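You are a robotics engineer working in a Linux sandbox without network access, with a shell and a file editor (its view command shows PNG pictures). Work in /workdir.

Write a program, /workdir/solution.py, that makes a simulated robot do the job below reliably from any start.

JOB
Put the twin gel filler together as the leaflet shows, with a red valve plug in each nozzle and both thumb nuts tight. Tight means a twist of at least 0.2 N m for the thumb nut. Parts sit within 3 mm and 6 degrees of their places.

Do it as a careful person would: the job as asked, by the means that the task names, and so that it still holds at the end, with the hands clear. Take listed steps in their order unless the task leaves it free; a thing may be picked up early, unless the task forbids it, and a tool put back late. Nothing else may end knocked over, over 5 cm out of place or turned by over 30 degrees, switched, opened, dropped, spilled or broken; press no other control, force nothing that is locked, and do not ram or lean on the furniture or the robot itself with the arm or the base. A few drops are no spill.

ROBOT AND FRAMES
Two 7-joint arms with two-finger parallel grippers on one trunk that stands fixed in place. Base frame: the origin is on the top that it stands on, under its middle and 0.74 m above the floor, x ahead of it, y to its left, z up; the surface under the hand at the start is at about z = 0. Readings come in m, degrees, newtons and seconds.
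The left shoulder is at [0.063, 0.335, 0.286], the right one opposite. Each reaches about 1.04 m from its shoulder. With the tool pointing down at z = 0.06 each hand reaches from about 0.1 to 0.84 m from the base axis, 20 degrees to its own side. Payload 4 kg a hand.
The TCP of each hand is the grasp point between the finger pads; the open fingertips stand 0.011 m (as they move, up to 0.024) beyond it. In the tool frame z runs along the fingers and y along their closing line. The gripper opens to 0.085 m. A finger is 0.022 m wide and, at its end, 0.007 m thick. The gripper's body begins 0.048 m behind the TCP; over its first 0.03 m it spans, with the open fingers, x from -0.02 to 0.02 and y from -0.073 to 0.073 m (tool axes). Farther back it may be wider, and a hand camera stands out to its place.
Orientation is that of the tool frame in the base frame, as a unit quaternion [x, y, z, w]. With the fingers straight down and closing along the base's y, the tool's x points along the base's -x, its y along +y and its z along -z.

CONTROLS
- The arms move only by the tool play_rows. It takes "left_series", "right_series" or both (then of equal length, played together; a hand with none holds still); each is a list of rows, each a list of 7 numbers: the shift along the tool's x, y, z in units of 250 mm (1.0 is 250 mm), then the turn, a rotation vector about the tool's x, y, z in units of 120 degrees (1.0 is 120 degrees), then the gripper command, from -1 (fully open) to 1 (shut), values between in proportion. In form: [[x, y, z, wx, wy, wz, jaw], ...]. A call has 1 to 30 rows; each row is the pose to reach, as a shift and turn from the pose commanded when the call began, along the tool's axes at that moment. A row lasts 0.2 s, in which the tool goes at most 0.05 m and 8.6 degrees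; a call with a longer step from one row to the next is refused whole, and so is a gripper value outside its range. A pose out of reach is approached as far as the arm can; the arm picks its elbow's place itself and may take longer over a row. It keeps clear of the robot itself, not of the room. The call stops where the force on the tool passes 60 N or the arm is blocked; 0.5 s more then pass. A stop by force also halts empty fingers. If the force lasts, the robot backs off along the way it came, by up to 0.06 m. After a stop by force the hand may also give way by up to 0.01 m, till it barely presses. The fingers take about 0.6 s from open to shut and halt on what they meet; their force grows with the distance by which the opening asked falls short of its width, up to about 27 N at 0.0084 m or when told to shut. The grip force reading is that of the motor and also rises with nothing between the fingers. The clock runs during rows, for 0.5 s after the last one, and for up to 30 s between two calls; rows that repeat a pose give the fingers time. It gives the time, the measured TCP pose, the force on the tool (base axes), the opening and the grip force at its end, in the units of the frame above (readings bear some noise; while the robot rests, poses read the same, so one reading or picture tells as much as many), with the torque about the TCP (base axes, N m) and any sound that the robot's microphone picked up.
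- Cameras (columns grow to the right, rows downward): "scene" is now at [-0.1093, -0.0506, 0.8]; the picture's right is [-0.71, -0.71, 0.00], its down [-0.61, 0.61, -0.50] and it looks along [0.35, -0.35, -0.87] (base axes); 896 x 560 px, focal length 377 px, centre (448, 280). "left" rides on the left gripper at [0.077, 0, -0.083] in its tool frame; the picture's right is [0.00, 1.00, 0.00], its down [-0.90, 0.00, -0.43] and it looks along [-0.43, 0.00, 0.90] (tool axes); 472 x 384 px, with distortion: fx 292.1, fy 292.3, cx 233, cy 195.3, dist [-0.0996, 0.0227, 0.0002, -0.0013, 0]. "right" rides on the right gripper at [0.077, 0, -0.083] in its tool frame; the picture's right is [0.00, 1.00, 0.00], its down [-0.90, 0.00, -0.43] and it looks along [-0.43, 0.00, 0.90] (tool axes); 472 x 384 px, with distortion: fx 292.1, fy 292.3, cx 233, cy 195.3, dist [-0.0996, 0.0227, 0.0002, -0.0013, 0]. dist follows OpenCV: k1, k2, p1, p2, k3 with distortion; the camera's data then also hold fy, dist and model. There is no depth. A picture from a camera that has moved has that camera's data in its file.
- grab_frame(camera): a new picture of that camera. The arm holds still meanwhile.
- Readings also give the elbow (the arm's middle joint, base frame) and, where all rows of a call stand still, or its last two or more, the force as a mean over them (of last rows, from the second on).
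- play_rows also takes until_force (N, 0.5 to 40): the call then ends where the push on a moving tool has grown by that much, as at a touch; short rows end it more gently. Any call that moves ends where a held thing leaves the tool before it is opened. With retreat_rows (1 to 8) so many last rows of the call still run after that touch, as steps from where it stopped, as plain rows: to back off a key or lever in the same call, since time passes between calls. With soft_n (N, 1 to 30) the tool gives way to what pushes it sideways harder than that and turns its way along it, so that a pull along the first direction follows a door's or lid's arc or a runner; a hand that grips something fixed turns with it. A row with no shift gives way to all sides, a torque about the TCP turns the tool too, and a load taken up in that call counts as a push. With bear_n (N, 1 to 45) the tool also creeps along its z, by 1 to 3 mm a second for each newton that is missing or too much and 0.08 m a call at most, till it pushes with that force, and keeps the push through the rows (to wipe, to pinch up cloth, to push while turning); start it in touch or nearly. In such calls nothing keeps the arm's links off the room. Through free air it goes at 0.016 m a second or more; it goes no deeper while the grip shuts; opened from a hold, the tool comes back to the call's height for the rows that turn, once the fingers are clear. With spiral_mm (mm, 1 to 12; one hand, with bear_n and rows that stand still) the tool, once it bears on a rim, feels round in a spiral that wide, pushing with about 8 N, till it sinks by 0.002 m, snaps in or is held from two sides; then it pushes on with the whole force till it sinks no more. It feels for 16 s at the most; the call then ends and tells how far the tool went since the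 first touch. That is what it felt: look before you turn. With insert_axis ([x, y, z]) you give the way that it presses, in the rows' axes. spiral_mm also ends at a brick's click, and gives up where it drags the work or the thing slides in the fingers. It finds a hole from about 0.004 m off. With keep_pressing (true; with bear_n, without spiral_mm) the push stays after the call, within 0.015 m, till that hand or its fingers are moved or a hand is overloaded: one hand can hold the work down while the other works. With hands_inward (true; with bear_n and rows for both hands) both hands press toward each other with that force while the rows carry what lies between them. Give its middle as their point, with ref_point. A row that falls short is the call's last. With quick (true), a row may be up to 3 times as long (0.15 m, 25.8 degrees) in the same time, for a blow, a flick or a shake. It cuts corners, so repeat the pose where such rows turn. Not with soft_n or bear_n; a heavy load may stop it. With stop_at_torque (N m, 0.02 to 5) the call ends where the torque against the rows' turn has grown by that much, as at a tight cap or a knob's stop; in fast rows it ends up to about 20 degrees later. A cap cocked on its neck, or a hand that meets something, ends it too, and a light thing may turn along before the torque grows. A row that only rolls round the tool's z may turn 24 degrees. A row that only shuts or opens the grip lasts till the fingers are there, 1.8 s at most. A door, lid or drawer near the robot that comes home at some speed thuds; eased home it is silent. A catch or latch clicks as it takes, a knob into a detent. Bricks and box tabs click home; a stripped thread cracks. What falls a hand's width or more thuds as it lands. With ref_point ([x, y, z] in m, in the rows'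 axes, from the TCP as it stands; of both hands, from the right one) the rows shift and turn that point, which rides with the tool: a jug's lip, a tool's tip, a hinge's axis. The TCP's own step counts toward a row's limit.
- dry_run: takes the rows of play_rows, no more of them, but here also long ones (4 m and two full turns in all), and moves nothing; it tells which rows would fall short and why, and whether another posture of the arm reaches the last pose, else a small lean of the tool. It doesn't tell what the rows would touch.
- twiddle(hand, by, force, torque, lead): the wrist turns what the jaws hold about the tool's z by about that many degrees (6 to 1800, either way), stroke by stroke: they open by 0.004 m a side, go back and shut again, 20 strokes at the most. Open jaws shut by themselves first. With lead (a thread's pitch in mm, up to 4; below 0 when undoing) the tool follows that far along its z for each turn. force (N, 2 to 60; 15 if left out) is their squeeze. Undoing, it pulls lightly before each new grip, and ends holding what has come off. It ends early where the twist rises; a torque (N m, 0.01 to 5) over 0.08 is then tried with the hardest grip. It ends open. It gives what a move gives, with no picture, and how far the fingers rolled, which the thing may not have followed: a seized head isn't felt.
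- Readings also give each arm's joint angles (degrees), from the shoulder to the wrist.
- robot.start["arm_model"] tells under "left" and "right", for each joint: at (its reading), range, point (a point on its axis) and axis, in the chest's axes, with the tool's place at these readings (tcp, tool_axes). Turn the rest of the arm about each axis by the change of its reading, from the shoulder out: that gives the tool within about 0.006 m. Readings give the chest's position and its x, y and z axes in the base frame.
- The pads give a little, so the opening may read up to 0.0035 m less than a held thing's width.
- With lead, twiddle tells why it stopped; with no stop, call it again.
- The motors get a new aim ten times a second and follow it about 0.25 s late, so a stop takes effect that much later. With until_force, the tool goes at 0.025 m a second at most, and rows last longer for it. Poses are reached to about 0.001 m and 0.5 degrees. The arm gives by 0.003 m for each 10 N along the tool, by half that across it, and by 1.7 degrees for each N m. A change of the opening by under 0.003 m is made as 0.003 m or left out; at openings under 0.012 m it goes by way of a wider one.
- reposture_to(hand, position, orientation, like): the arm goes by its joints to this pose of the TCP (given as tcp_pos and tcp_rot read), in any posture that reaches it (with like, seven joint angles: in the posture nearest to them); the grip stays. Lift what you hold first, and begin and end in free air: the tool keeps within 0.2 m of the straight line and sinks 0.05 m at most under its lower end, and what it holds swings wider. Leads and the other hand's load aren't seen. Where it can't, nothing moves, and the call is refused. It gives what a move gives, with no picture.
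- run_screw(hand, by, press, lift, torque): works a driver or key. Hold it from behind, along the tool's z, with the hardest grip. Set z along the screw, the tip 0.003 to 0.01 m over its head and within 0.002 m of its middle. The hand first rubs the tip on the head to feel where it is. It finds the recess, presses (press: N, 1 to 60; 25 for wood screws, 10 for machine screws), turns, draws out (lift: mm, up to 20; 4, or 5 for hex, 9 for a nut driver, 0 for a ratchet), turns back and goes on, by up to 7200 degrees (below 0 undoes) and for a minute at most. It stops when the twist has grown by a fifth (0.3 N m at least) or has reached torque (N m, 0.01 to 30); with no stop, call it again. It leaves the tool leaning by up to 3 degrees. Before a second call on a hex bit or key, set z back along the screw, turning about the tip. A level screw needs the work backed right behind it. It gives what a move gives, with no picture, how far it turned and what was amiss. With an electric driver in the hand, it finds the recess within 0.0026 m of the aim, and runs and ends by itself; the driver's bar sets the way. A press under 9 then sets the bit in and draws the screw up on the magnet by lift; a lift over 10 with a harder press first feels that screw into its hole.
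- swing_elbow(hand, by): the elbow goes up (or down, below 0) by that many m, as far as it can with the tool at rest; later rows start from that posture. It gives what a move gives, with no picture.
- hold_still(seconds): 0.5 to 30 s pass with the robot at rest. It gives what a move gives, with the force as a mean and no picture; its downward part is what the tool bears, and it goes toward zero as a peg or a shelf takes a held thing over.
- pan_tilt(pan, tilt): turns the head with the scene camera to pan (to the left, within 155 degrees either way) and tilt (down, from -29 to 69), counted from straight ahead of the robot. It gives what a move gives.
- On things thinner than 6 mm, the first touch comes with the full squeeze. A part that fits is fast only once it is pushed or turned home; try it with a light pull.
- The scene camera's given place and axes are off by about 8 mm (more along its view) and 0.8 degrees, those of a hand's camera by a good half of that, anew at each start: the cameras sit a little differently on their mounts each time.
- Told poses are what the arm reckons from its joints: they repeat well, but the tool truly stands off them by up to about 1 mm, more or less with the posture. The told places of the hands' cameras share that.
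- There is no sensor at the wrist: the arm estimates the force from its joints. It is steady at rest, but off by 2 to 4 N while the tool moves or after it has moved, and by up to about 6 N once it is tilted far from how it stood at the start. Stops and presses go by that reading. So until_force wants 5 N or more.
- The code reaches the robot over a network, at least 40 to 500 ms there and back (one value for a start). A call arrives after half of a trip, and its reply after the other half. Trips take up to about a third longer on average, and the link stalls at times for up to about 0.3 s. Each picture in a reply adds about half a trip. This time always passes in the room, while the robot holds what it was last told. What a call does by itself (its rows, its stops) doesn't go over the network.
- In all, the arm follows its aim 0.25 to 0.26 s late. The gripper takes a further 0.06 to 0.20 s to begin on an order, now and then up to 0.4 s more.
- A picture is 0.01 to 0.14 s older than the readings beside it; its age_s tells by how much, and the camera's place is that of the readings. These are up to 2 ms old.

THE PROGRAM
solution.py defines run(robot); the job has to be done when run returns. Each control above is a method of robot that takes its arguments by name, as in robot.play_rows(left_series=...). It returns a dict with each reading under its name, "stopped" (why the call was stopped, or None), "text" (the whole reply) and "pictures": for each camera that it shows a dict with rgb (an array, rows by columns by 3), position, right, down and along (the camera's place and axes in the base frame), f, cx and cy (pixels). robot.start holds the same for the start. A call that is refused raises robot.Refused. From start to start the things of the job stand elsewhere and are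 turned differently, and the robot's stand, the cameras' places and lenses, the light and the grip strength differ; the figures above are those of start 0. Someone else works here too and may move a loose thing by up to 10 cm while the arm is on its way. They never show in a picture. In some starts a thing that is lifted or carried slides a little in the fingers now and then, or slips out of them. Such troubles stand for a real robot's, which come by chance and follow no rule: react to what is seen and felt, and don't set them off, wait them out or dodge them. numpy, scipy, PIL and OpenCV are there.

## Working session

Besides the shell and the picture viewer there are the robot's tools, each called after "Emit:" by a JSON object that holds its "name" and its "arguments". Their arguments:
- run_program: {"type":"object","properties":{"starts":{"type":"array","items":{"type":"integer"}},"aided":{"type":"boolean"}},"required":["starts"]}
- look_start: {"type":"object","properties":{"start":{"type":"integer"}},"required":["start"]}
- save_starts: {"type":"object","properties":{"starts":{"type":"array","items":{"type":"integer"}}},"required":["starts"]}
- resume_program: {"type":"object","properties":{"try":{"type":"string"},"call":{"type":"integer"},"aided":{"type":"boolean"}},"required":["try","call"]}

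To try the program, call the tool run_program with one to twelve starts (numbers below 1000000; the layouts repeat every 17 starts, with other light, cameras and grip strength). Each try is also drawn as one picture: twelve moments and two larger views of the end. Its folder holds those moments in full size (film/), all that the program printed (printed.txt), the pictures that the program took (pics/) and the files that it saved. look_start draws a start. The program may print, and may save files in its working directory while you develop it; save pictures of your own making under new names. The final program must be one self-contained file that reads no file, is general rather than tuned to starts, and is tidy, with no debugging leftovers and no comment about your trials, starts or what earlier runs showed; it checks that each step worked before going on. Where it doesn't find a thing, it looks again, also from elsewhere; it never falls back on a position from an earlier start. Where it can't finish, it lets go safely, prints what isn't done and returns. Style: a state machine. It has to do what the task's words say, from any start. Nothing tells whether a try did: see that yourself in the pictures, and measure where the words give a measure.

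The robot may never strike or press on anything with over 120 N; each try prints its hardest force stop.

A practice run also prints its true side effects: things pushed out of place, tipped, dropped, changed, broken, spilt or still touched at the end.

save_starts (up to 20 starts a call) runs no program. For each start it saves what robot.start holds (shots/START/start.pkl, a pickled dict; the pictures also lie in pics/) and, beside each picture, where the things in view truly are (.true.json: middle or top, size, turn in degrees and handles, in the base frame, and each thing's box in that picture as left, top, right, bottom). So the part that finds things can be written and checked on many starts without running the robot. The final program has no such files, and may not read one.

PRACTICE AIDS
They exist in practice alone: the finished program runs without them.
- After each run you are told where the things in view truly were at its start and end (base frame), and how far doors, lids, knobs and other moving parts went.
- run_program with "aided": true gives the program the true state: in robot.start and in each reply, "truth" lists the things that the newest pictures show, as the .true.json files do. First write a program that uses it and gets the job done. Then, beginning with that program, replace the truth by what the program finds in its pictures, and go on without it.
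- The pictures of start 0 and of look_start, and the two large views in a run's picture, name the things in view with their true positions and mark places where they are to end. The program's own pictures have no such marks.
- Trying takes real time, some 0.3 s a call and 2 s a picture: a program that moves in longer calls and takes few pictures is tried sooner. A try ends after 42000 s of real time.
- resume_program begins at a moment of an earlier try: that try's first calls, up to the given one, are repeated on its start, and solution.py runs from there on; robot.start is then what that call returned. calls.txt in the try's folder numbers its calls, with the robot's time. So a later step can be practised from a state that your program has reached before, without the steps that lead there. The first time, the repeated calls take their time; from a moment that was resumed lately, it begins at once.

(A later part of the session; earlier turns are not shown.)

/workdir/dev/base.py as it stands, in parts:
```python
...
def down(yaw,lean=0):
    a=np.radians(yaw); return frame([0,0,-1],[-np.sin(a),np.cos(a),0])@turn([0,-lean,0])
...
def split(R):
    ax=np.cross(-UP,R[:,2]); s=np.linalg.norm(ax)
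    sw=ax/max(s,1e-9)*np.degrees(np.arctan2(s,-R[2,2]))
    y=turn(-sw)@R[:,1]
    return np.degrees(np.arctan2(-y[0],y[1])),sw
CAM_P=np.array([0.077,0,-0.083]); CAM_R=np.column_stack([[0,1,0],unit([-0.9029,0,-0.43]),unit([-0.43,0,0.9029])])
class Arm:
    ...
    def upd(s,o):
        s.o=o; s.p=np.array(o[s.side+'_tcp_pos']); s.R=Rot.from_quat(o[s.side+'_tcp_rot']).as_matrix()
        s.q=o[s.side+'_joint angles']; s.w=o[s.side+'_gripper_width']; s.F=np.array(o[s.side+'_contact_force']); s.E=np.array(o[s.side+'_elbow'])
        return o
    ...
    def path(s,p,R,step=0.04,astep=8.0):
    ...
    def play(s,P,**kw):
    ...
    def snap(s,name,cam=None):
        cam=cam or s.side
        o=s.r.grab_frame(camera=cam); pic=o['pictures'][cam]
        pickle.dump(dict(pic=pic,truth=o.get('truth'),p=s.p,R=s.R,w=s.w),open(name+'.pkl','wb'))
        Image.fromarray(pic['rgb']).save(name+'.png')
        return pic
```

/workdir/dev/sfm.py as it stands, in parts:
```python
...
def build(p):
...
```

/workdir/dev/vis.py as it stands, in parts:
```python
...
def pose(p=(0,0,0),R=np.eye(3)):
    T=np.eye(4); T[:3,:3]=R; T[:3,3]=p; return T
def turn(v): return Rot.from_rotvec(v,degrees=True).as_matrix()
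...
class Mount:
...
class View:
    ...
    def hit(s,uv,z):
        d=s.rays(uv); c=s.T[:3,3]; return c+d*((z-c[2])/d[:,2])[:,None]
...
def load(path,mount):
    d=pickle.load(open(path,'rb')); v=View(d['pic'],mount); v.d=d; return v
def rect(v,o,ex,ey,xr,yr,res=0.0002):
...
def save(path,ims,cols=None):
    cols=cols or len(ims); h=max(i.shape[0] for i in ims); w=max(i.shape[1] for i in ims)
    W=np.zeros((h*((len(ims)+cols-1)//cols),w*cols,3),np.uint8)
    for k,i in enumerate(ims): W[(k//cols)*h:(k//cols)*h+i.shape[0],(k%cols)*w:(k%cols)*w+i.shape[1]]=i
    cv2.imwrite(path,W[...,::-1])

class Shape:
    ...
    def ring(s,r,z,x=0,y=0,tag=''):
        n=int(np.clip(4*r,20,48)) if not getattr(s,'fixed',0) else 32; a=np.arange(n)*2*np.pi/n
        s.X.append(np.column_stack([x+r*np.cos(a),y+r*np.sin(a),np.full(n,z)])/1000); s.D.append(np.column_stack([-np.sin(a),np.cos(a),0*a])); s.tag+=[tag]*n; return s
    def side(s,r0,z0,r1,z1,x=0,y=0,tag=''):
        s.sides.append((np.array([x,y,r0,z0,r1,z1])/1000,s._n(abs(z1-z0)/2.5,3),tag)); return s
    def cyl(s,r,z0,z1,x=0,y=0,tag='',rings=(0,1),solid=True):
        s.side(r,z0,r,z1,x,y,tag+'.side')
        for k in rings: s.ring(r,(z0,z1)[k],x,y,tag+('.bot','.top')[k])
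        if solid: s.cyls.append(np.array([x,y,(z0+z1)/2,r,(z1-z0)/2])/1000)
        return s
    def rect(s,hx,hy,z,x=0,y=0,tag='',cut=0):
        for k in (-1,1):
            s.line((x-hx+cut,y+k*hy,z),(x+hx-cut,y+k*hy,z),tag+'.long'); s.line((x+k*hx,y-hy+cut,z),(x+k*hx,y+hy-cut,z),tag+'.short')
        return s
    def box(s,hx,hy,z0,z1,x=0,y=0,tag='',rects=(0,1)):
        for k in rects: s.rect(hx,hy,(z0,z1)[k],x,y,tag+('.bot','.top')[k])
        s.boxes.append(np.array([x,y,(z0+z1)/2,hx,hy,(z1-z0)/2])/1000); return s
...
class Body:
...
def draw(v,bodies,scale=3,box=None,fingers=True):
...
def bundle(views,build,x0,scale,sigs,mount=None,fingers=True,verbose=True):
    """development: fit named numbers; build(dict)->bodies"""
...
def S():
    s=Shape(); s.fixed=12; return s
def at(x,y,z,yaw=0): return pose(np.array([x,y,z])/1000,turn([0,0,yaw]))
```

View /tmp/a.png

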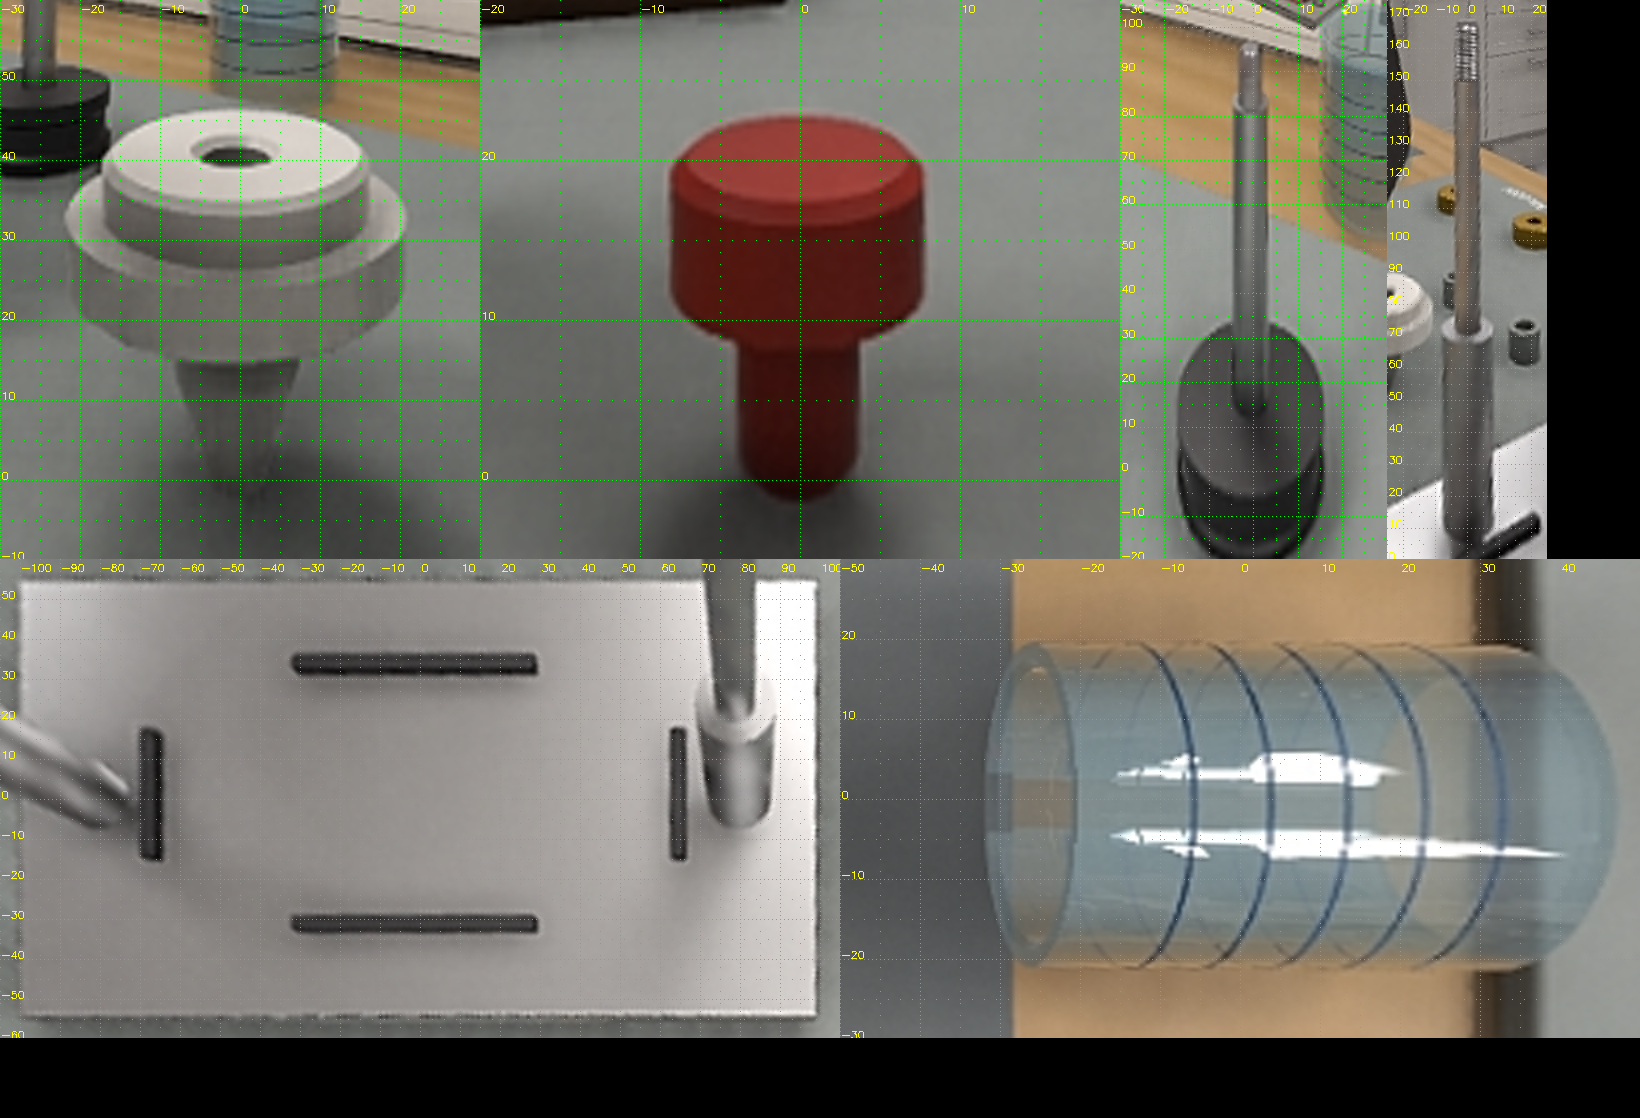

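```bash
cd /workdir && cat > dev/dims.py <<'EOF'
import sys,glob; sys.path.insert(0,'/workdir/dev')
from vis import *
m=Mount(); m.T=pickle.load(open('dev/m15.pkl','rb'))
C={}
def L(*ks):
    for k in ks:
        if k not in C: C[k]=load(f'runs/006_start15/{k}.pkl',m)
    return [C[k] for k in ks]
ims=[]
def go(name,V,build,x,fixed=(),show=(0,),box=400,scale=4):
    print('==',name); x=bundle(V,build,x,{k:10 for k in x if k in 'x y z a'.split()},[4,3,2],verbose=False)
    x=bundle(V,build,x,{k:3 for k in x if k not in fixed},[2,1.5,1.5,1,1])
    for k in show: ims.append(draw(V[k],build(x),scale,box))
def base(p):
    s=S().box(p['bhx'],p['bhy'],0,p['bh'],rects=(1,))
    for k in (-1,1):
        s.cyl(p['sr'],p['bh'],p['sh'],k*80,rings=(1,)); s.cyl(p['pr'],p['sh'],p['ph']-1,k*80,rings=()); s.ring(p['tr'],p['ph'],k*80)
        s.box(p['fl'],p['ft'],p['bh'],p['fh'],0,k*p['fy']); s.box(p['ft'],p['fs'],p['bh'],p['fh'],k*p['fx'],0)
    return [Body(s,at(p['x'],p['y'],p['z'],p['a']))]
go('base',L(*[f'base{k}' for k in range(8)],'post0','pis0'),base,dict(x=499.6,y=-348.6,z=8.5,a=135,bhx=99,bhy=54,bh=12,sr=8,sh=72,pr=4,ph=168,tr=3.3,fl=30,ft=2,fh=16,fy=32,fs=16,fx=65),('bh',),(7,),400,2)
def noz(p):
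    s=S().cyl(21,p['f0'],p['f1']).cyl(p['br'],p['f1'],p['h']-1,rings=()).ring(p['tr'],p['h']).ring(p['hr'],p['h']).side(p['t0'],0,p['t1'],p['t2'])
    return [Body(s,at(p['x'],p['y'],p['z']))]
go('nozzle',L('noz0','noz1','post0','base7'),noz,dict(x=332.5,y=-165.6,z=8.5,f0=25,f1=33,br=16.6,h=41,tr=15.8,hr=5.4,t0=3.5,t1=7.5,t2=14),('h','t2'),(0,1))
def plug(p):
    s=S().cyl(p['r'],p['h0'],19.2,rings=(0,)).ring(p['tr'],20).cyl(p['sr'],0,p['h0'],rings=(0,))
    return [Body(s,at(p['x'],p['y'],p['z']))]
go('plug',L('plug0','plug1','nut0','nut1','bar0'),plug,dict(x=552.3,y=-142.6,z=8.5,r=8,h0=12,tr=7.3,sr=3.8),(),(1,))
def pis(p):
    s=S().cyl(p['r'],0,p['h']).cyl(p['rr'],p['h'],p['sh'],rings=(1,)).cyl(p['tr'],p['sh'],95,rings=(1,))
    return [Body(s,at(p['x'],p['y'],p['z']))]
go('piston',L('pis0','post0','base7','noz1','base4','base5'),pis,dict(x=358.6,y=-282.6,z=8.5,r=16.5,h=14,rr=4,sh=83,tr=2.5),(),(1,),400,3)
def nut(p):
    return [Body(S().cyl(p['r'],0,p['h']).ring(p['hr'],p['h']),at(p['x'],p['y'],p['z']))]
go('nut',L('nut0','nut1'),nut,dict(x=443.6,y=-69.6,z=8.5,r=13,h=12,hr=4.5),(),(1,))
def bar(p):
    s=S().box(p['hx'],p['hy'],0,14)
    for k in(-1,1): s.ring(p['r'],14,k*p['d'])
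    return [Body(s,at(p['x'],p['y'],p['z'],p['a']))]
go('bar',L('bar0','bar1','post0','base7','base1'),bar,dict(x=607.6,y=-248.6,z=8.5,a=14,hx=55,hy=11,r=3.3,d=32),(),(0,),400,1)
def pan(p):
    s=S().rect(p['hx'],p['hy'],p['h'],cut=6).rect(p['ix'],p['iy'],p['h'],cut=6)
    return [Body(s,at(p['x'],p['y'],p['z'],p['a']))]
go('pan',L('pan0','pan1','plates3','plates4','plates5'),pan,dict(x=606.6,y=-585.6,z=8.5,a=135,hx=62,hy=29,ix=59,iy=26,h=15),('h',),(0,),400,2)
def barrel(p):
    s=S().cyl(p['r'],0,p['h'],solid=False).ring(p['ir'],p['h']).ring(p['ir'],0)
    return [Body(s,pose(np.array([p['x'],p['y'],p['z']])/1000,turn([0,0,p['a']])@turn([0,90,0]))@pose([0,0,-0.028]))]
go('barrel',L('barrel1','barrel2'),barrel,dict(x=307.6,y=34,z=20.5,a=-45,r=20,ir=17.5,h=56),(),(1,),400,2)
for nm,k,uv,h,r,ir in (('big','noz0',(471-355,383-259),28,12,8.5),('small','noz0',(471-89,383-218),14,7,4.5)):
    c=L(k)[0].hit([uv],0.0085+h/1000)[0]*1000; print(c)
    go(nm,L('noz0','noz1','nut0','nut1','post0'),lambda p:[Body(S().cyl(p['r'],0,p['h']).ring(p['ir'],p['h']),at(p['x'],p['y'],8.5))],dict(x=c[0],y=c[1],h=h,r=r,ir=ir),(),(1,))
ims.append(cv2.resize(L('pan0')[0].rgb[234:,:150],(400,400),interpolation=cv2.INTER_CUBIC))
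save('/tmp/a.png',ims,4)
EOF
python3 dev/dims.py
```

```text
== base
rms 0.348 inl 0.83 {'x': 499.65, 'y': -348.55, 'z': 11.08, 'a': 135.04, 'bhx': 98.59, 'bhy': 54.22, 'sr': 7.93, 'sh': 70.03, 'pr': 3.94, 'ph': 166.0, 'tr': 3.0, 'fl': 30.1, 'ft': 2.47, 'fh': 12.37, 'fy': 31.98, 'fs': 16.28, 'fx': 65.07}
== nozzle
rms 0.374 inl 0.79 {'x': 333.44, 'y': -166.04, 'z': 8.49, 'f0': 27.18, 'f1': 34.59, 'br': 16.4, 'tr': 16.15, 'hr': 4.4, 't0': 2.79, 't1': 7.51}
== plug
rms 0.389 inl 0.77 {'x': 552.44, 'y': -143.16, 'z': 9.4, 'r': 7.9, 'h0': 11.4, 'tr': 7.13, 'sr': 3.67}
== piston
rms 0.41 inl 0.74 {'x': 358.95, 'y': -283.1, 'z': 9.32, 'r': 16.36, 'h': 15.57, 'rr': 3.89, 'sh': 82.27, 'tr': 2.56}
== nut
rms 0.318 inl 0.82 {'x': 444.19, 'y': -70.7, 'z': 8.71, 'r': 12.22, 'h': 12.26, 'hr': 4.26}
== bar
rms 0.245 inl 0.95 {'x': 607.63, 'y': -248.86, 'z': 8.9, 'a': 14.4, 'hx': 54.78, 'hy': 10.86, 'r': 3.37, 'd': 31.92}
== pan
rms 0.285 inl 0.92 {'x': 606.99, 'y': -585.02, 'z': 9.47, 'a': 135.03, 'hx': 61.65, 'hy': 28.62, 'ix': 59.4, 'iy': 26.56}
== barrel
rms 0.439 inl 0.69 {'x': 307.85, 'y': 33.39, 'z': 20.74, 'a': -45.19, 'r': 19.94, 'ir': 18.08, 'h': 56.14}
[ 284.12645205 -126.86480121   36.5       ]
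== big
rms 0.418 inl 0.79 {'x': 283.84, 'y': -126.69, 'h': 28.14, 'r': 12.94, 'ir': 8.79}
[ 410.44300632 -147.98274762   22.5       ]
== small
rms 0.353 inl 0.84 {'x': 411.06, 'y': -147.84, 'h': 14.18, 'r': 6.93, 'ir': 4.47}
```

View /tmp/a.png

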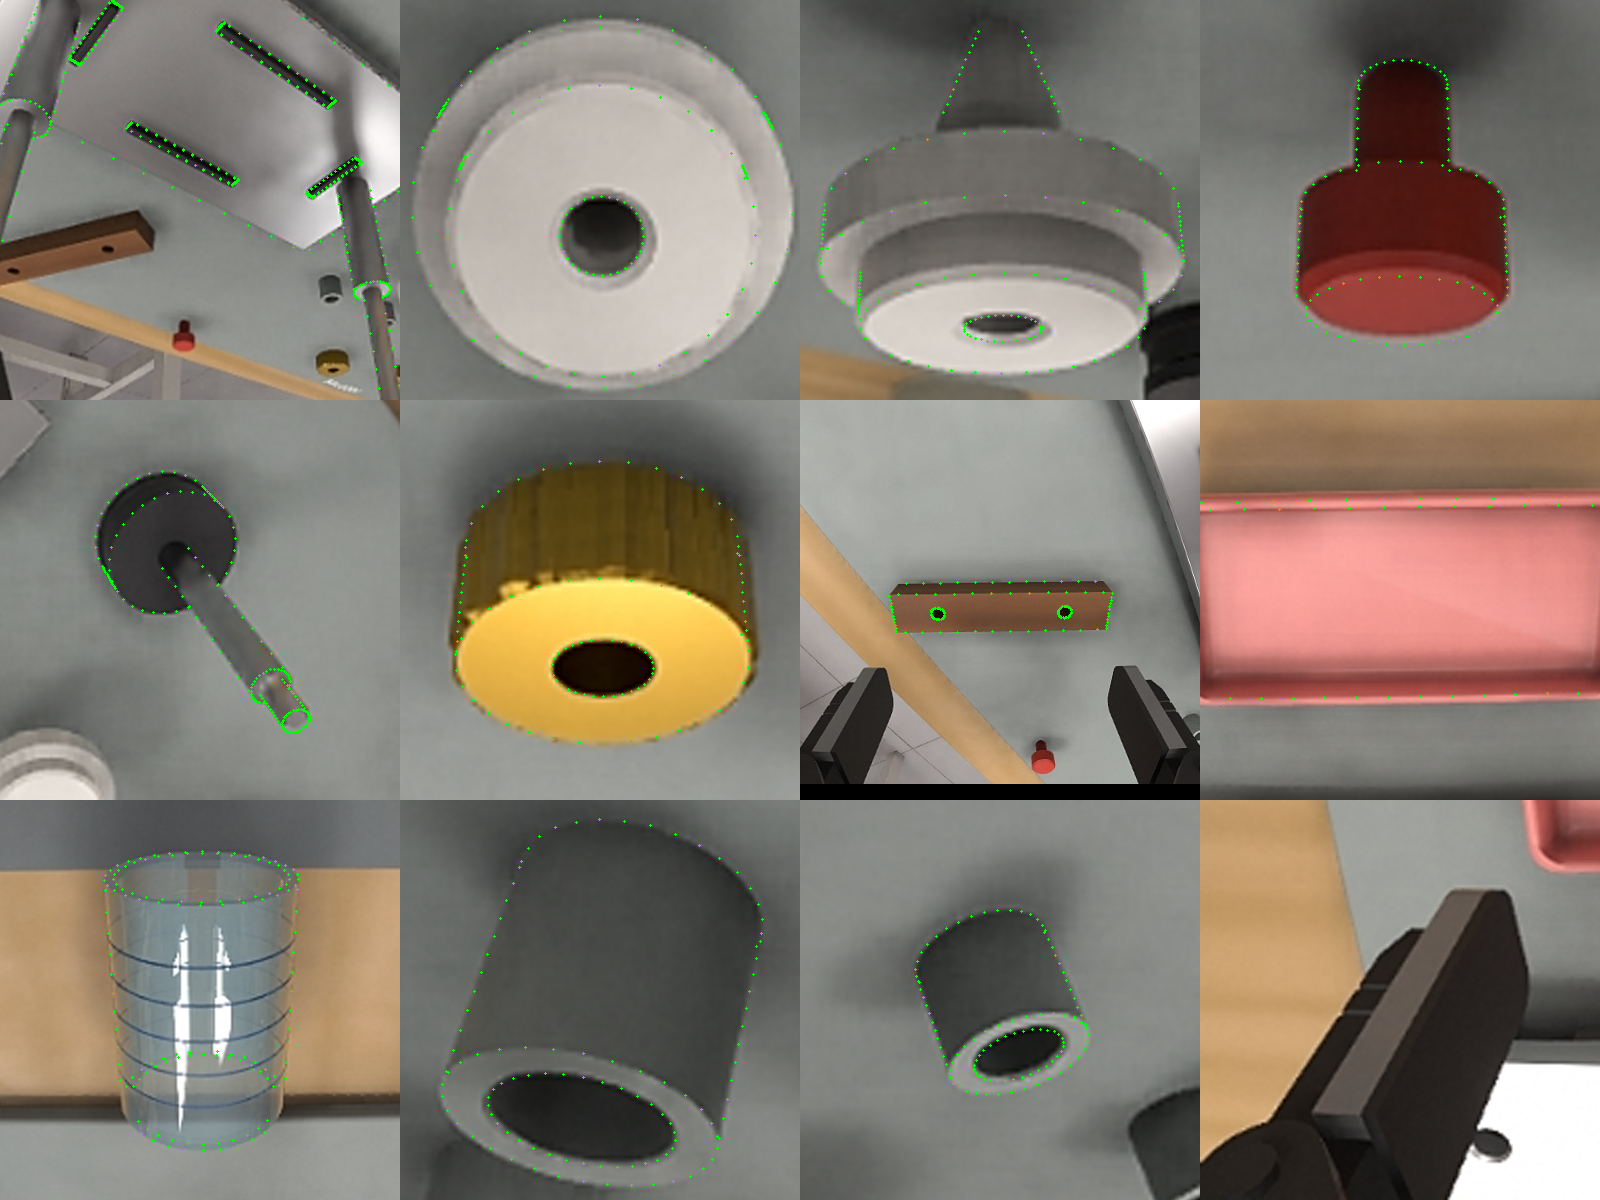

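```bash
cd /workdir && cat dev/base.py > solution.py; cat >> solution.py <<'EOF'
def run(robot):
    l=Arm(robot,'left'); r=Arm(robot,'right')
    P=np.array([0.42,-0.22,0.24])
    l.go([0.40,0.15,0.33],down(-60))
    r.go([0.4,-0.4,0.3],down(20)); r.go(P,down(90))
    # left camera looks along -y at the right gripper
    R=down(-90,45); cam=P+[0,0.26,0.10]
    l.go(cam-R@CAM_P,R)
    for k,yaw in enumerate((180,90,270)):
        r.go(P,down(yaw))
        for j,jaw in enumerate((-1,0,0.6,0.98)):
            if k==0 and j in(1,2) or k==2 and j!=1: continue
            r.jaw=jaw; o=r.play([(r.p,r.R)]*4); print(jaw,r.w,o['right_grasp_force'],o['time'])
            pic=robot.grab_frame(camera='left')['pictures']['left']
            pickle.dump(dict(pic=pic,p=r.p,R=r.R,w=r.w),open(f'grip{k}{j}.pkl','wb'))
            if k==1: r.snap(f'fing{j}')
    l.go([0.40,0.2,0.33],down(-60))
    r.go([0.5,-0.2,0.2],down(135),jaw=-1)
    rng=np.random.default_rng(0)
    for k in range(6):
        T=np.array([0.5,-0.2,0.2])+rng.uniform(-0.03,0.03,3)
        r.go(T,down(135))
        for j in range(2):
            o=r.upd(robot.hold_still(seconds=0.5)); print('   hold',np.round((r.p-T)*1000,1),r.F)
        r.go(T,down(135)); r.go(T,down(135))
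    print('slow')
    for k in range(4):
        T=np.array([0.5,-0.2,0.2])+rng.uniform(-0.03,0.03,3)
        Pth=r.path(T,down(135),step=0.01); r.play(Pth+Pth[-1:]*3); print(np.round((r.p-T)*1000,1))
    print('open loop')
    for d in (0.0003,0.0003,0.0003,0.001,-0.001,-0.001,0.003,-0.003,0.02,-0.02,0.02,-0.02):
        p0=r.p.copy(); r.upd(robot.play_rows(right_series=[[d/0.25,0,0,0,0,0,-1]]*2)); print(d,np.round(r.R.T@(r.p-p0)*1000,1),r.p)
EOF
```

```text
(no output)
```

Emit:
{"name": "run_program", "arguments": {"starts": [15]}}

```text
start 15: the program ran to its end; ended at 95 s after 75 calls; force stops 0; side effects: none; picture: runs/007_start15/film.png
truly, at the start (base frame, m): drip pan middle [0.606, -0.587, 0.016], turned 135.0 degrees; nozzle plate middle [0.679, -0.516, 0.022], turned 135.0 degrees; nozzle middle [0.332, -0.167, 0.029], turned -170.0 degrees; valve plug middle [0.552, -0.144, 0.018], turned 164.0 degrees; barrel middle [0.288, -0.346, 0.028], turned 58.0 degrees; piston middle [0.358, -0.284, 0.055], turned -133.0 degrees; nozzle middle [0.393, -0.22, 0.029], turned -142.0 degrees; valve plug middle [0.255, -0.225, 0.018], turned 174.0 degrees; barrel middle [0.307, 0.033, 0.02], turned 45.0 degrees; piston middle [0.187, -0.166, 0.055], turned -112.0 degrees; clamp plate middle [0.738, -0.457, 0.022], turned 135.0 degrees; push bar middle [0.607, -0.25, 0.015], turned 14.0 degrees; thumb nut middle [0.443, -0.071, 0.014], turned -78.0 degrees; thumb nut middle [0.388, -0.032, 0.014], turned -158.0 degrees; leaflet middle [0.267, -0.535, 0.133], turned 135.0 degrees; filler base middle [0.499, -0.35, 0.092], turned 135.0 degrees
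truly, at the end (base frame, m): drip pan middle [0.606, -0.587, 0.016], turned 135.0 degrees; nozzle plate middle [0.679, -0.516, 0.022], turned 135.0 degrees; nozzle middle [0.332, -0.167, 0.029], turned -170.0 degrees; valve plug middle [0.552, -0.144, 0.018], turned 164.0 degrees; barrel middle [0.288, -0.346, 0.028], turned 58.0 degrees; piston middle [0.358, -0.284, 0.055], turned -133.0 degrees; nozzle middle [0.393, -0.22, 0.029], turned -142.0 degrees; valve plug middle [0.255, -0.225, 0.018], turned 174.0 degrees; barrel middle [0.307, 0.033, 0.02], turned 45.0 degrees; piston middle [0.187, -0.166, 0.055], turned -112.0 degrees; clamp plate middle [0.738, -0.457, 0.022], turned 135.0 degrees; push bar middle [0.607, -0.25, 0.015], turned 14.0 degrees; thumb nut middle [0.443, -0.071, 0.014], turned -78.0 degrees; thumb nut middle [0.388, -0.032, 0.014], turned -158.0 degrees; filler board middle [0.53, -0.318, 0.018], turned 135.0 degrees; filler base middle [0.499, -0.35, 0.092], turned 135.0 degrees
2, -2.8, 61.9, -60.5] ik [ 91.  62. -63.] dE -0.0 F [ 1.1 -0.9 -0.4] None
go [ 0.5064 -0.1862  0.2026] err [-0.2 -0.1 -0.2] 0.46 [21.4, 26.8, 5.7, 91.6, -3.1, 61.4, -60.1] ik [ 91.  62. -63.] dE -0.001 F [ 1.2 -1.2 -0.4] None
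go [ 0.5261 -0.181   0.1702] err [ 0.8 -0.2  0.4] 0.18 [21.1, 31.8, 5.6, 89.6, -3.5, 58.9, -59.4] ik [ 89.  59. -63.] dE 0.0 F [ 0.5 -1.   0.1] None
   hold [ 0.3 -0.2  0.7] [ 0.4 -1.  -0.1]
   hold [ 0.3 -0.2  0.6] [ 0.5 -0.8  0. ]
go [ 0.5261 -0.181   0.1702] err [ 0.3 -0.2 -0.5] 0.08 [21.1, 31.7, 5.6, 89.9, -3.5, 58.6, -59.4] ik [ 89.  59. -63.] dE 0.0 F [ 0.6 -0.9  0.3] None
go [ 0.5261 -0.181   0.1702] err [-0.8  0.4  0.5] 0.08 [21.2, 31.5, 5.6, 90.0, -3.5, 58.6, -59.5] ik [ 89.  59. -63.] dE -0.001 F [ 0.5 -1.1 -0.5] None
go [ 0.5214 -0.228   0.2138] err [ 0.4 -0.7  0. ] 0.14 [16.3, 26.8, 6.3, 89.4, -3.3, 64.0, -54.1] ik [ 89.  64. -58.] dE -0.0 F [ 1.2 -0.8 -0.7] None
   hold [ 0.7 -0.3 -0.3] [ 1.3 -0.8 -0.9]
   hold [ 0.7 -0.3 -0.2] [ 1.3 -0.6 -0.8]
go [ 0.5214 -0.228   0.2138] err [-0.3  0.6 -0.5] 0.08 [16.5, 26.8, 6.3, 89.4, -3.2, 64.0, -54.4] ik [ 89.  64. -58.] dE -0.0 F [ 1.3 -0.9 -0.6] None
go [ 0.5214 -0.228   0.2138] err [ 0.5 -0.1  0.9] 0.08 [16.4, 26.8, 6.3, 89.1, -3.2, 64.2, -54.3] ik [ 89.  64. -58.] dE -0.0 F [ 0.9 -1.  -1.1] None
go [ 0.4805 -0.1782  0.2025] err [0.1 0.2 0.3] 0.03 [23.5, 24.4, 5.4, 95.5, -2.6, 60.2, -62.3] ik [ 95.  60. -65.] dE -0.001 F [ 0.6 -1.2 -0.1] None
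   hold [ 0.5 -0.1 -0.1] [ 0.6 -1.1 -0.3]
   hold [ 0.5 -0.1  0. ] [ 0.7 -1.1 -0.3]
go [ 0.4805 -0.1782  0.2025] err [-0.4  0.4  0. ] 0.16 [23.4, 24.4, 5.3, 95.5, -2.7, 60.3, -62.2] ik [ 95.  60. -65.] dE -0.001 F [ 0.9 -0.6 -0.1] None
go [ 0.4805 -0.1782  0.2025] err [ 0.6 -0.2  0.1] 0.16 [23.3, 24.5, 5.4, 95.3, -2.7, 60.4, -62.1] ik [ 95.  60. -65.] dE 0.0 F [ 0.9 -0.2 -0.5] None
slow
[-0.6 -0.4 -0.2]
[ 0.5 -0.2  0.2]
[-1.  -0.1 -0.3]
[0.3 0.6 0.2]
open loop
0.0003 [ 0.5 -0.4 -0.5] [ 0.5298 -0.1884  0.2097]
0.0003 [0.1 0.1 0.3] [ 0.5298 -0.1885  0.2094]
0.0003 [-0.   0.  -0.1] [ 0.5298 -0.1885  0.2095]
0.001 [1.4 0.7 0.3] [ 0.5303 -0.19    0.2092]
-0.001 [-1.   0.1  0. ] [ 0.5295 -0.1894  0.2092]
-0.001 [-1.5 -0.5 -0.1] [ 0.5288 -0.188   0.2093]
0.003 [ 3.4 -0.  -0.1] [ 0.5312 -0.1904  0.2094]
-0.003 [-2.2 -0.1  0.1] [ 0.5297 -0.1888  0.2093]
0.02 [19.3  0.2  0.6] [ 0.5432 -0.2026  0.2087]
-0.02 [-20.   -0.1  -0.1] [ 0.5291 -0.1884  0.2088]
0.02 [19.7  0.8 -0. ] [ 0.5424 -0.2029  0.2088]
-0.02 [-19.1  -0.4   0.1] [ 0.5292 -0.1891  0.2087]
```

```bash
cd /workdir && grep -v '^go\|hold' runs/007_start15/printed.txt | head -8; cat > dev/grip.py <<'EOF'
import sys,glob; sys.path.insert(0,'/workdir/dev')
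from vis import *
m=Mount(); ims=[]
for n in ('00','10','11','13'):
    v=load(f'runs/007_start15/grip{n}.pkl',m); d=v.d; R=d['R']
    ex=R[:,0] if n[0]=='0' else R[:,1]
    ims.append(rect(v,d['p'],ex,-R[:,2],(-.1,.12) if n[0]=='0' else (-.09,.09),(-.04,.21),0.0004))
save('/tmp/a.png',ims)
EOF
python3 dev/grip.py
```

```text
-1 0.0853 0.0 19.8
0.98 0.0 33.7 21.9
-1 0.0853 0.0 27.0
0 0.0428 0.1 29.2
0.6 0.0168 0.1 31.3
0.98 0.0 34.8 33.1
0 0.0428 0.0 41.2
slow
```

View /tmp/a.png

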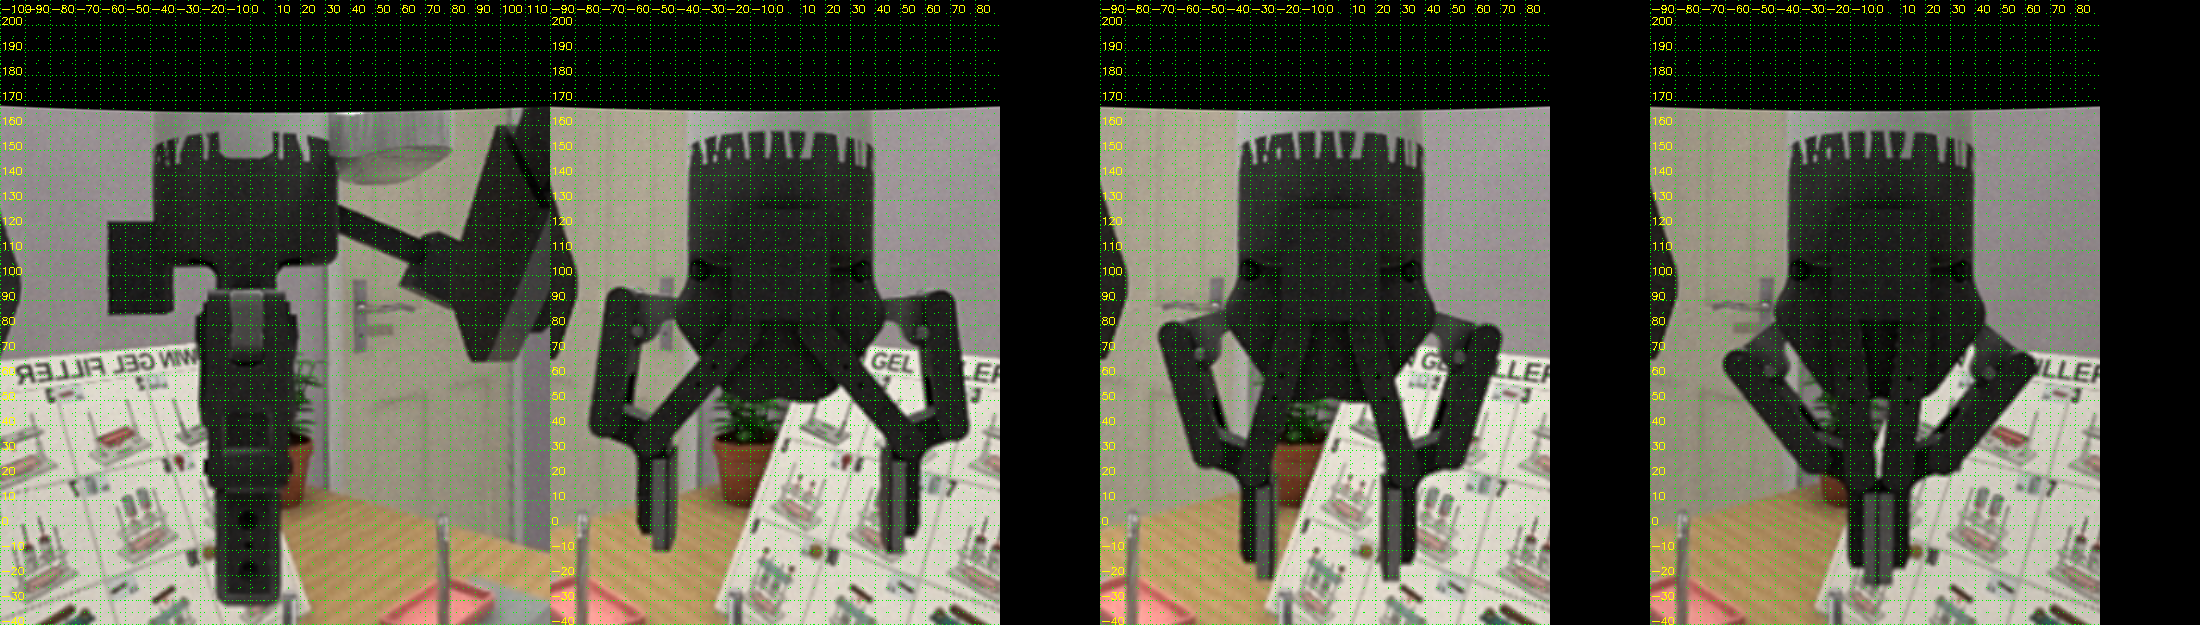

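```bash
cd /workdir && cat dev/base.py > solution.py; cat >> solution.py <<'EOF'
def run(robot):
    l=Arm(robot,'left'); r=Arm(robot,'right')
    l.go([0.45,0.2,0.36])
    post=np.array([0.4424,-0.2934,0.176])
    r.go([0.5,-0.24,0.26],down(45),jaw=0.6)
    import io,contextlib
    def probe(yaw,x,y):
        R=down(yaw); p=post-R@np.array([x,y,0])/1000
        with contextlib.redirect_stdout(io.StringIO()):
            r.go([p[0],p[1],0.125],R)
            o=r.go([p[0],p[1],0.048],R,until_force=5)
            z=r.p[2]; F=r.F
            r.go([p[0],p[1],0.125],R)
        print(yaw,x,y,'contact at tool z',round((z-0.176)*1000,1),F,(o['stopped'] or '')[:60])
    for x,y in ((77,0),(65,0),(55,0),(88,0),(96,0),(102,0),(108,0),(114,0),(82,14),(82,19),(82,24),(82,29),(82,-19),(82,-24)): probe(45,x,y)
    r.go([r.p[0],r.p[1],0.24]); R=down(225); r.go(post+R[:,0]*0.05+[0,0,0.064],R)
    for x,y in ((-50,0),(-57,0),(-62,0),(-67,0),(-50,16),(-50,22),(-50,28)): probe(225,x,y)
    r.go([r.p[0],r.p[1],0.24])
    P=np.array([0.42,-0.22,0.24]); r.go(P,down(180))
    l.go([0.40,0.15,0.33],down(-60))
    R=down(-90,45); cam=P+[0.05,0.22,0.10]
    l.go(cam-R@CAM_P,R)
    pic=robot.grab_frame(camera='left')['pictures']['left']
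    pickle.dump(dict(pic=pic,p=r.p,R=r.R,w=r.w),open(f'grip.pkl','wb'))
EOF
```

```text
(no output)
```

Emit:
{"name": "run_program", "arguments": {"starts": [15], "aided": true}}

```text
start 15: the program ran to its end; ended at 139 s after 74 calls; force stops 0; side effects: none; picture: runs/008_start15/film.png
truly, at the start (base frame, m): drip pan middle [0.606, -0.587, 0.016], turned 135.0 degrees; nozzle plate middle [0.679, -0.516, 0.022], turned 135.0 degrees; nozzle middle [0.332, -0.167, 0.029], turned -170.0 degrees; valve plug middle [0.552, -0.144, 0.018], turned 164.0 degrees; barrel middle [0.288, -0.346, 0.028], turned 58.0 degrees; piston middle [0.358, -0.284, 0.055], turned -133.0 degrees; nozzle middle [0.393, -0.22, 0.029], turned -142.0 degrees; valve plug middle [0.255, -0.225, 0.018], turned 174.0 degrees; barrel middle [0.307, 0.033, 0.02], turned 45.0 degrees; piston middle [0.187, -0.166, 0.055], turned -112.0 degrees; clamp plate middle [0.738, -0.457, 0.022], turned 135.0 degrees; push bar middle [0.607, -0.25, 0.015], turned 14.0 degrees; thumb nut middle [0.443, -0.071, 0.014], turned -78.0 degrees; thumb nut middle [0.388, -0.032, 0.014], turned -158.0 degrees; leaflet middle [0.267, -0.535, 0.133], turned 135.0 degrees; filler base middle [0.499, -0.35, 0.092], turned 135.0 degrees
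truly, at the end (base frame, m): drip pan middle [0.606, -0.587, 0.016], turned 135.0 degrees; nozzle plate middle [0.679, -0.516, 0.022], turned 135.0 degrees; nozzle middle [0.332, -0.167, 0.029], turned -170.0 degrees; valve plug middle [0.552, -0.144, 0.018], turned 164.0 degrees; barrel middle [0.288, -0.346, 0.028], turned 58.0 degrees; piston middle [0.358, -0.284, 0.055], turned -133.0 degrees; nozzle middle [0.393, -0.22, 0.029], turned -142.0 degrees; valve plug middle [0.255, -0.225, 0.018], turned 174.0 degrees; barrel middle [0.307, 0.033, 0.02], turned 45.0 degrees; piston middle [0.187, -0.166, 0.055], turned -112.0 degrees; clamp plate middle [0.738, -0.457, 0.022], turned 135.0 degrees; push bar middle [0.607, -0.25, 0.015], turned 14.0 degrees; thumb nut middle [0.443, -0.071, 0.014], turned -78.0 degrees; thumb nut middle [0.388, -0.032, 0.014], turned -158.0 degrees; filler base middle [0.499, -0.35, 0.092], turned 135.0 degrees; filler board middle [0.53, -0.318, 0.018], turned 135.0 degrees
 0.24 [19.9, 21.4, 12.4, 88.9, -4.8, 70.4, -141.8] ik [  88.   70. -147.] dE 0.0 F [ 1.2 -1.3 -1.7] None
45 77 0 contact at tool z -85.6 [ 1.  -1.6  0.9] stopped in row 2 (right hand): the force on the tool changed
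45 65 0 contact at tool z -92.0 [ 2.1 -0.9  0.5] stopped in row 2 (right hand): the force on the tool changed
45 55 0 contact at tool z -106.4 [ 1.5 -0.5  0.2] stopped in row 2 (right hand): the force on the tool changed
45 88 0 contact at tool z -83.4 [ 2.5 -0.1  0.6] stopped in row 2 (right hand): the force on the tool changed
45 96 0 contact at tool z -100.7 [ 0.9 -1.5  0. ] stopped in row 2 (right hand): the force on the tool changed
45 102 0 contact at tool z -128.7 [ 0.5 -0.9  0.7] 
45 108 0 contact at tool z -128.2 [ 0.5 -0.7 -0.5] 
45 114 0 contact at tool z -128.0 [ 1.2 -0.9 -1. ] 
45 82 14 contact at tool z -128.5 [ 1.6 -2.4  0.2] 
45 82 19 contact at tool z -128.7 [ 1.  -1.9  0.8] 
45 82 24 contact at tool z -128.2 [ 0.3 -1.1  0.5] 
45 82 29 contact at tool z -127.4 [ 1.  -0.5 -1. ] 
45 82 -19 contact at tool z -127.7 [ 1.2 -0.7 -0.5] 
45 82 -24 contact at tool z -128.8 [ 1.3 -0.5 -0.1] 
go [ 0.483  -0.2181  0.24  ] err [ 0.8 -0.4  0.4] 0.0 [27.5, 21.3, 17.9, 93.6, -6.9, 66.2, -142.3] ik [  93.   66. -150.] dE 0.001 F [ 0.9 -0.9 -2.1] None
go [ 0.4778 -0.258   0.24  ] err [1.1 0.1 0.2] 0.21 [-3.0, 20.6, -17.4, 95.0, 6.7, 65.4, 29.0] ik [96. 65. 35.] dE 0.003 F [ 0.9 -1.9 -0.1] None
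225 -50 0 contact at tool z -83.5 [ 0.8 -1.2  0. ] stopped in row 2 (right hand): the force on the tool changed
225 -57 0 contact at tool z -128.1 [ 0.4 -0.6 -0.3] 
225 -62 0 contact at tool z -127.2 [1.1 0.7 1.4] 
225 -67 0 contact at tool z -128.8 [ 0.6 -0.7 -0.4] 
225 -50 16 contact at tool z -83.6 [ 0.5 -0.8  0.8] stopped in row 2 (right hand): the force on the tool changed
225 -50 22 contact at tool z -128.1 [ 0.1 -0.3 -0.1] 
225 -50 28 contact at tool z -128.2 [ 1.  -0.5 -0.4] 
go [ 0.4582 -0.2379  0.24  ] err [-0.2  0.2 -0.1] 0.11 [0.0, 18.3, -17.3, 98.4, 6.3, 63.8, 25.7] ik [99. 64. 31.] dE 0.001 F [ 0.2 -1.7 -1. ] None
go [ 0.42 -0.22  0.24] err [ 0.6 -0.8 -0.1] 0.11 [8.6, 13.9, -10.0, 103.8, 2.7, 62.5, -19.7] ik [104.  62. -18.] dE 0.001 F [ 1.2 -1.1 -0.7] None
go [0.4  0.15 0.33] err [ 0.6  0.1 -0.3] 0.11 [63.4, 12.1, 44.7, 91.7, -8.5, 79.7, -137.8] ik [ 91.  79. 149.] dE 0.004 F [ 1.4 -1.2  1.3] None
go [ 0.47   -0.1131  0.3358] err [0.2 0.2 0.6] 0.41 [47.6, 25.8, 28.6, 87.1, -60.9, 64.4, -87.5] ik [87. 54. 94.] dE 0.007 F [-2.4 -0.4  0.6] None
```

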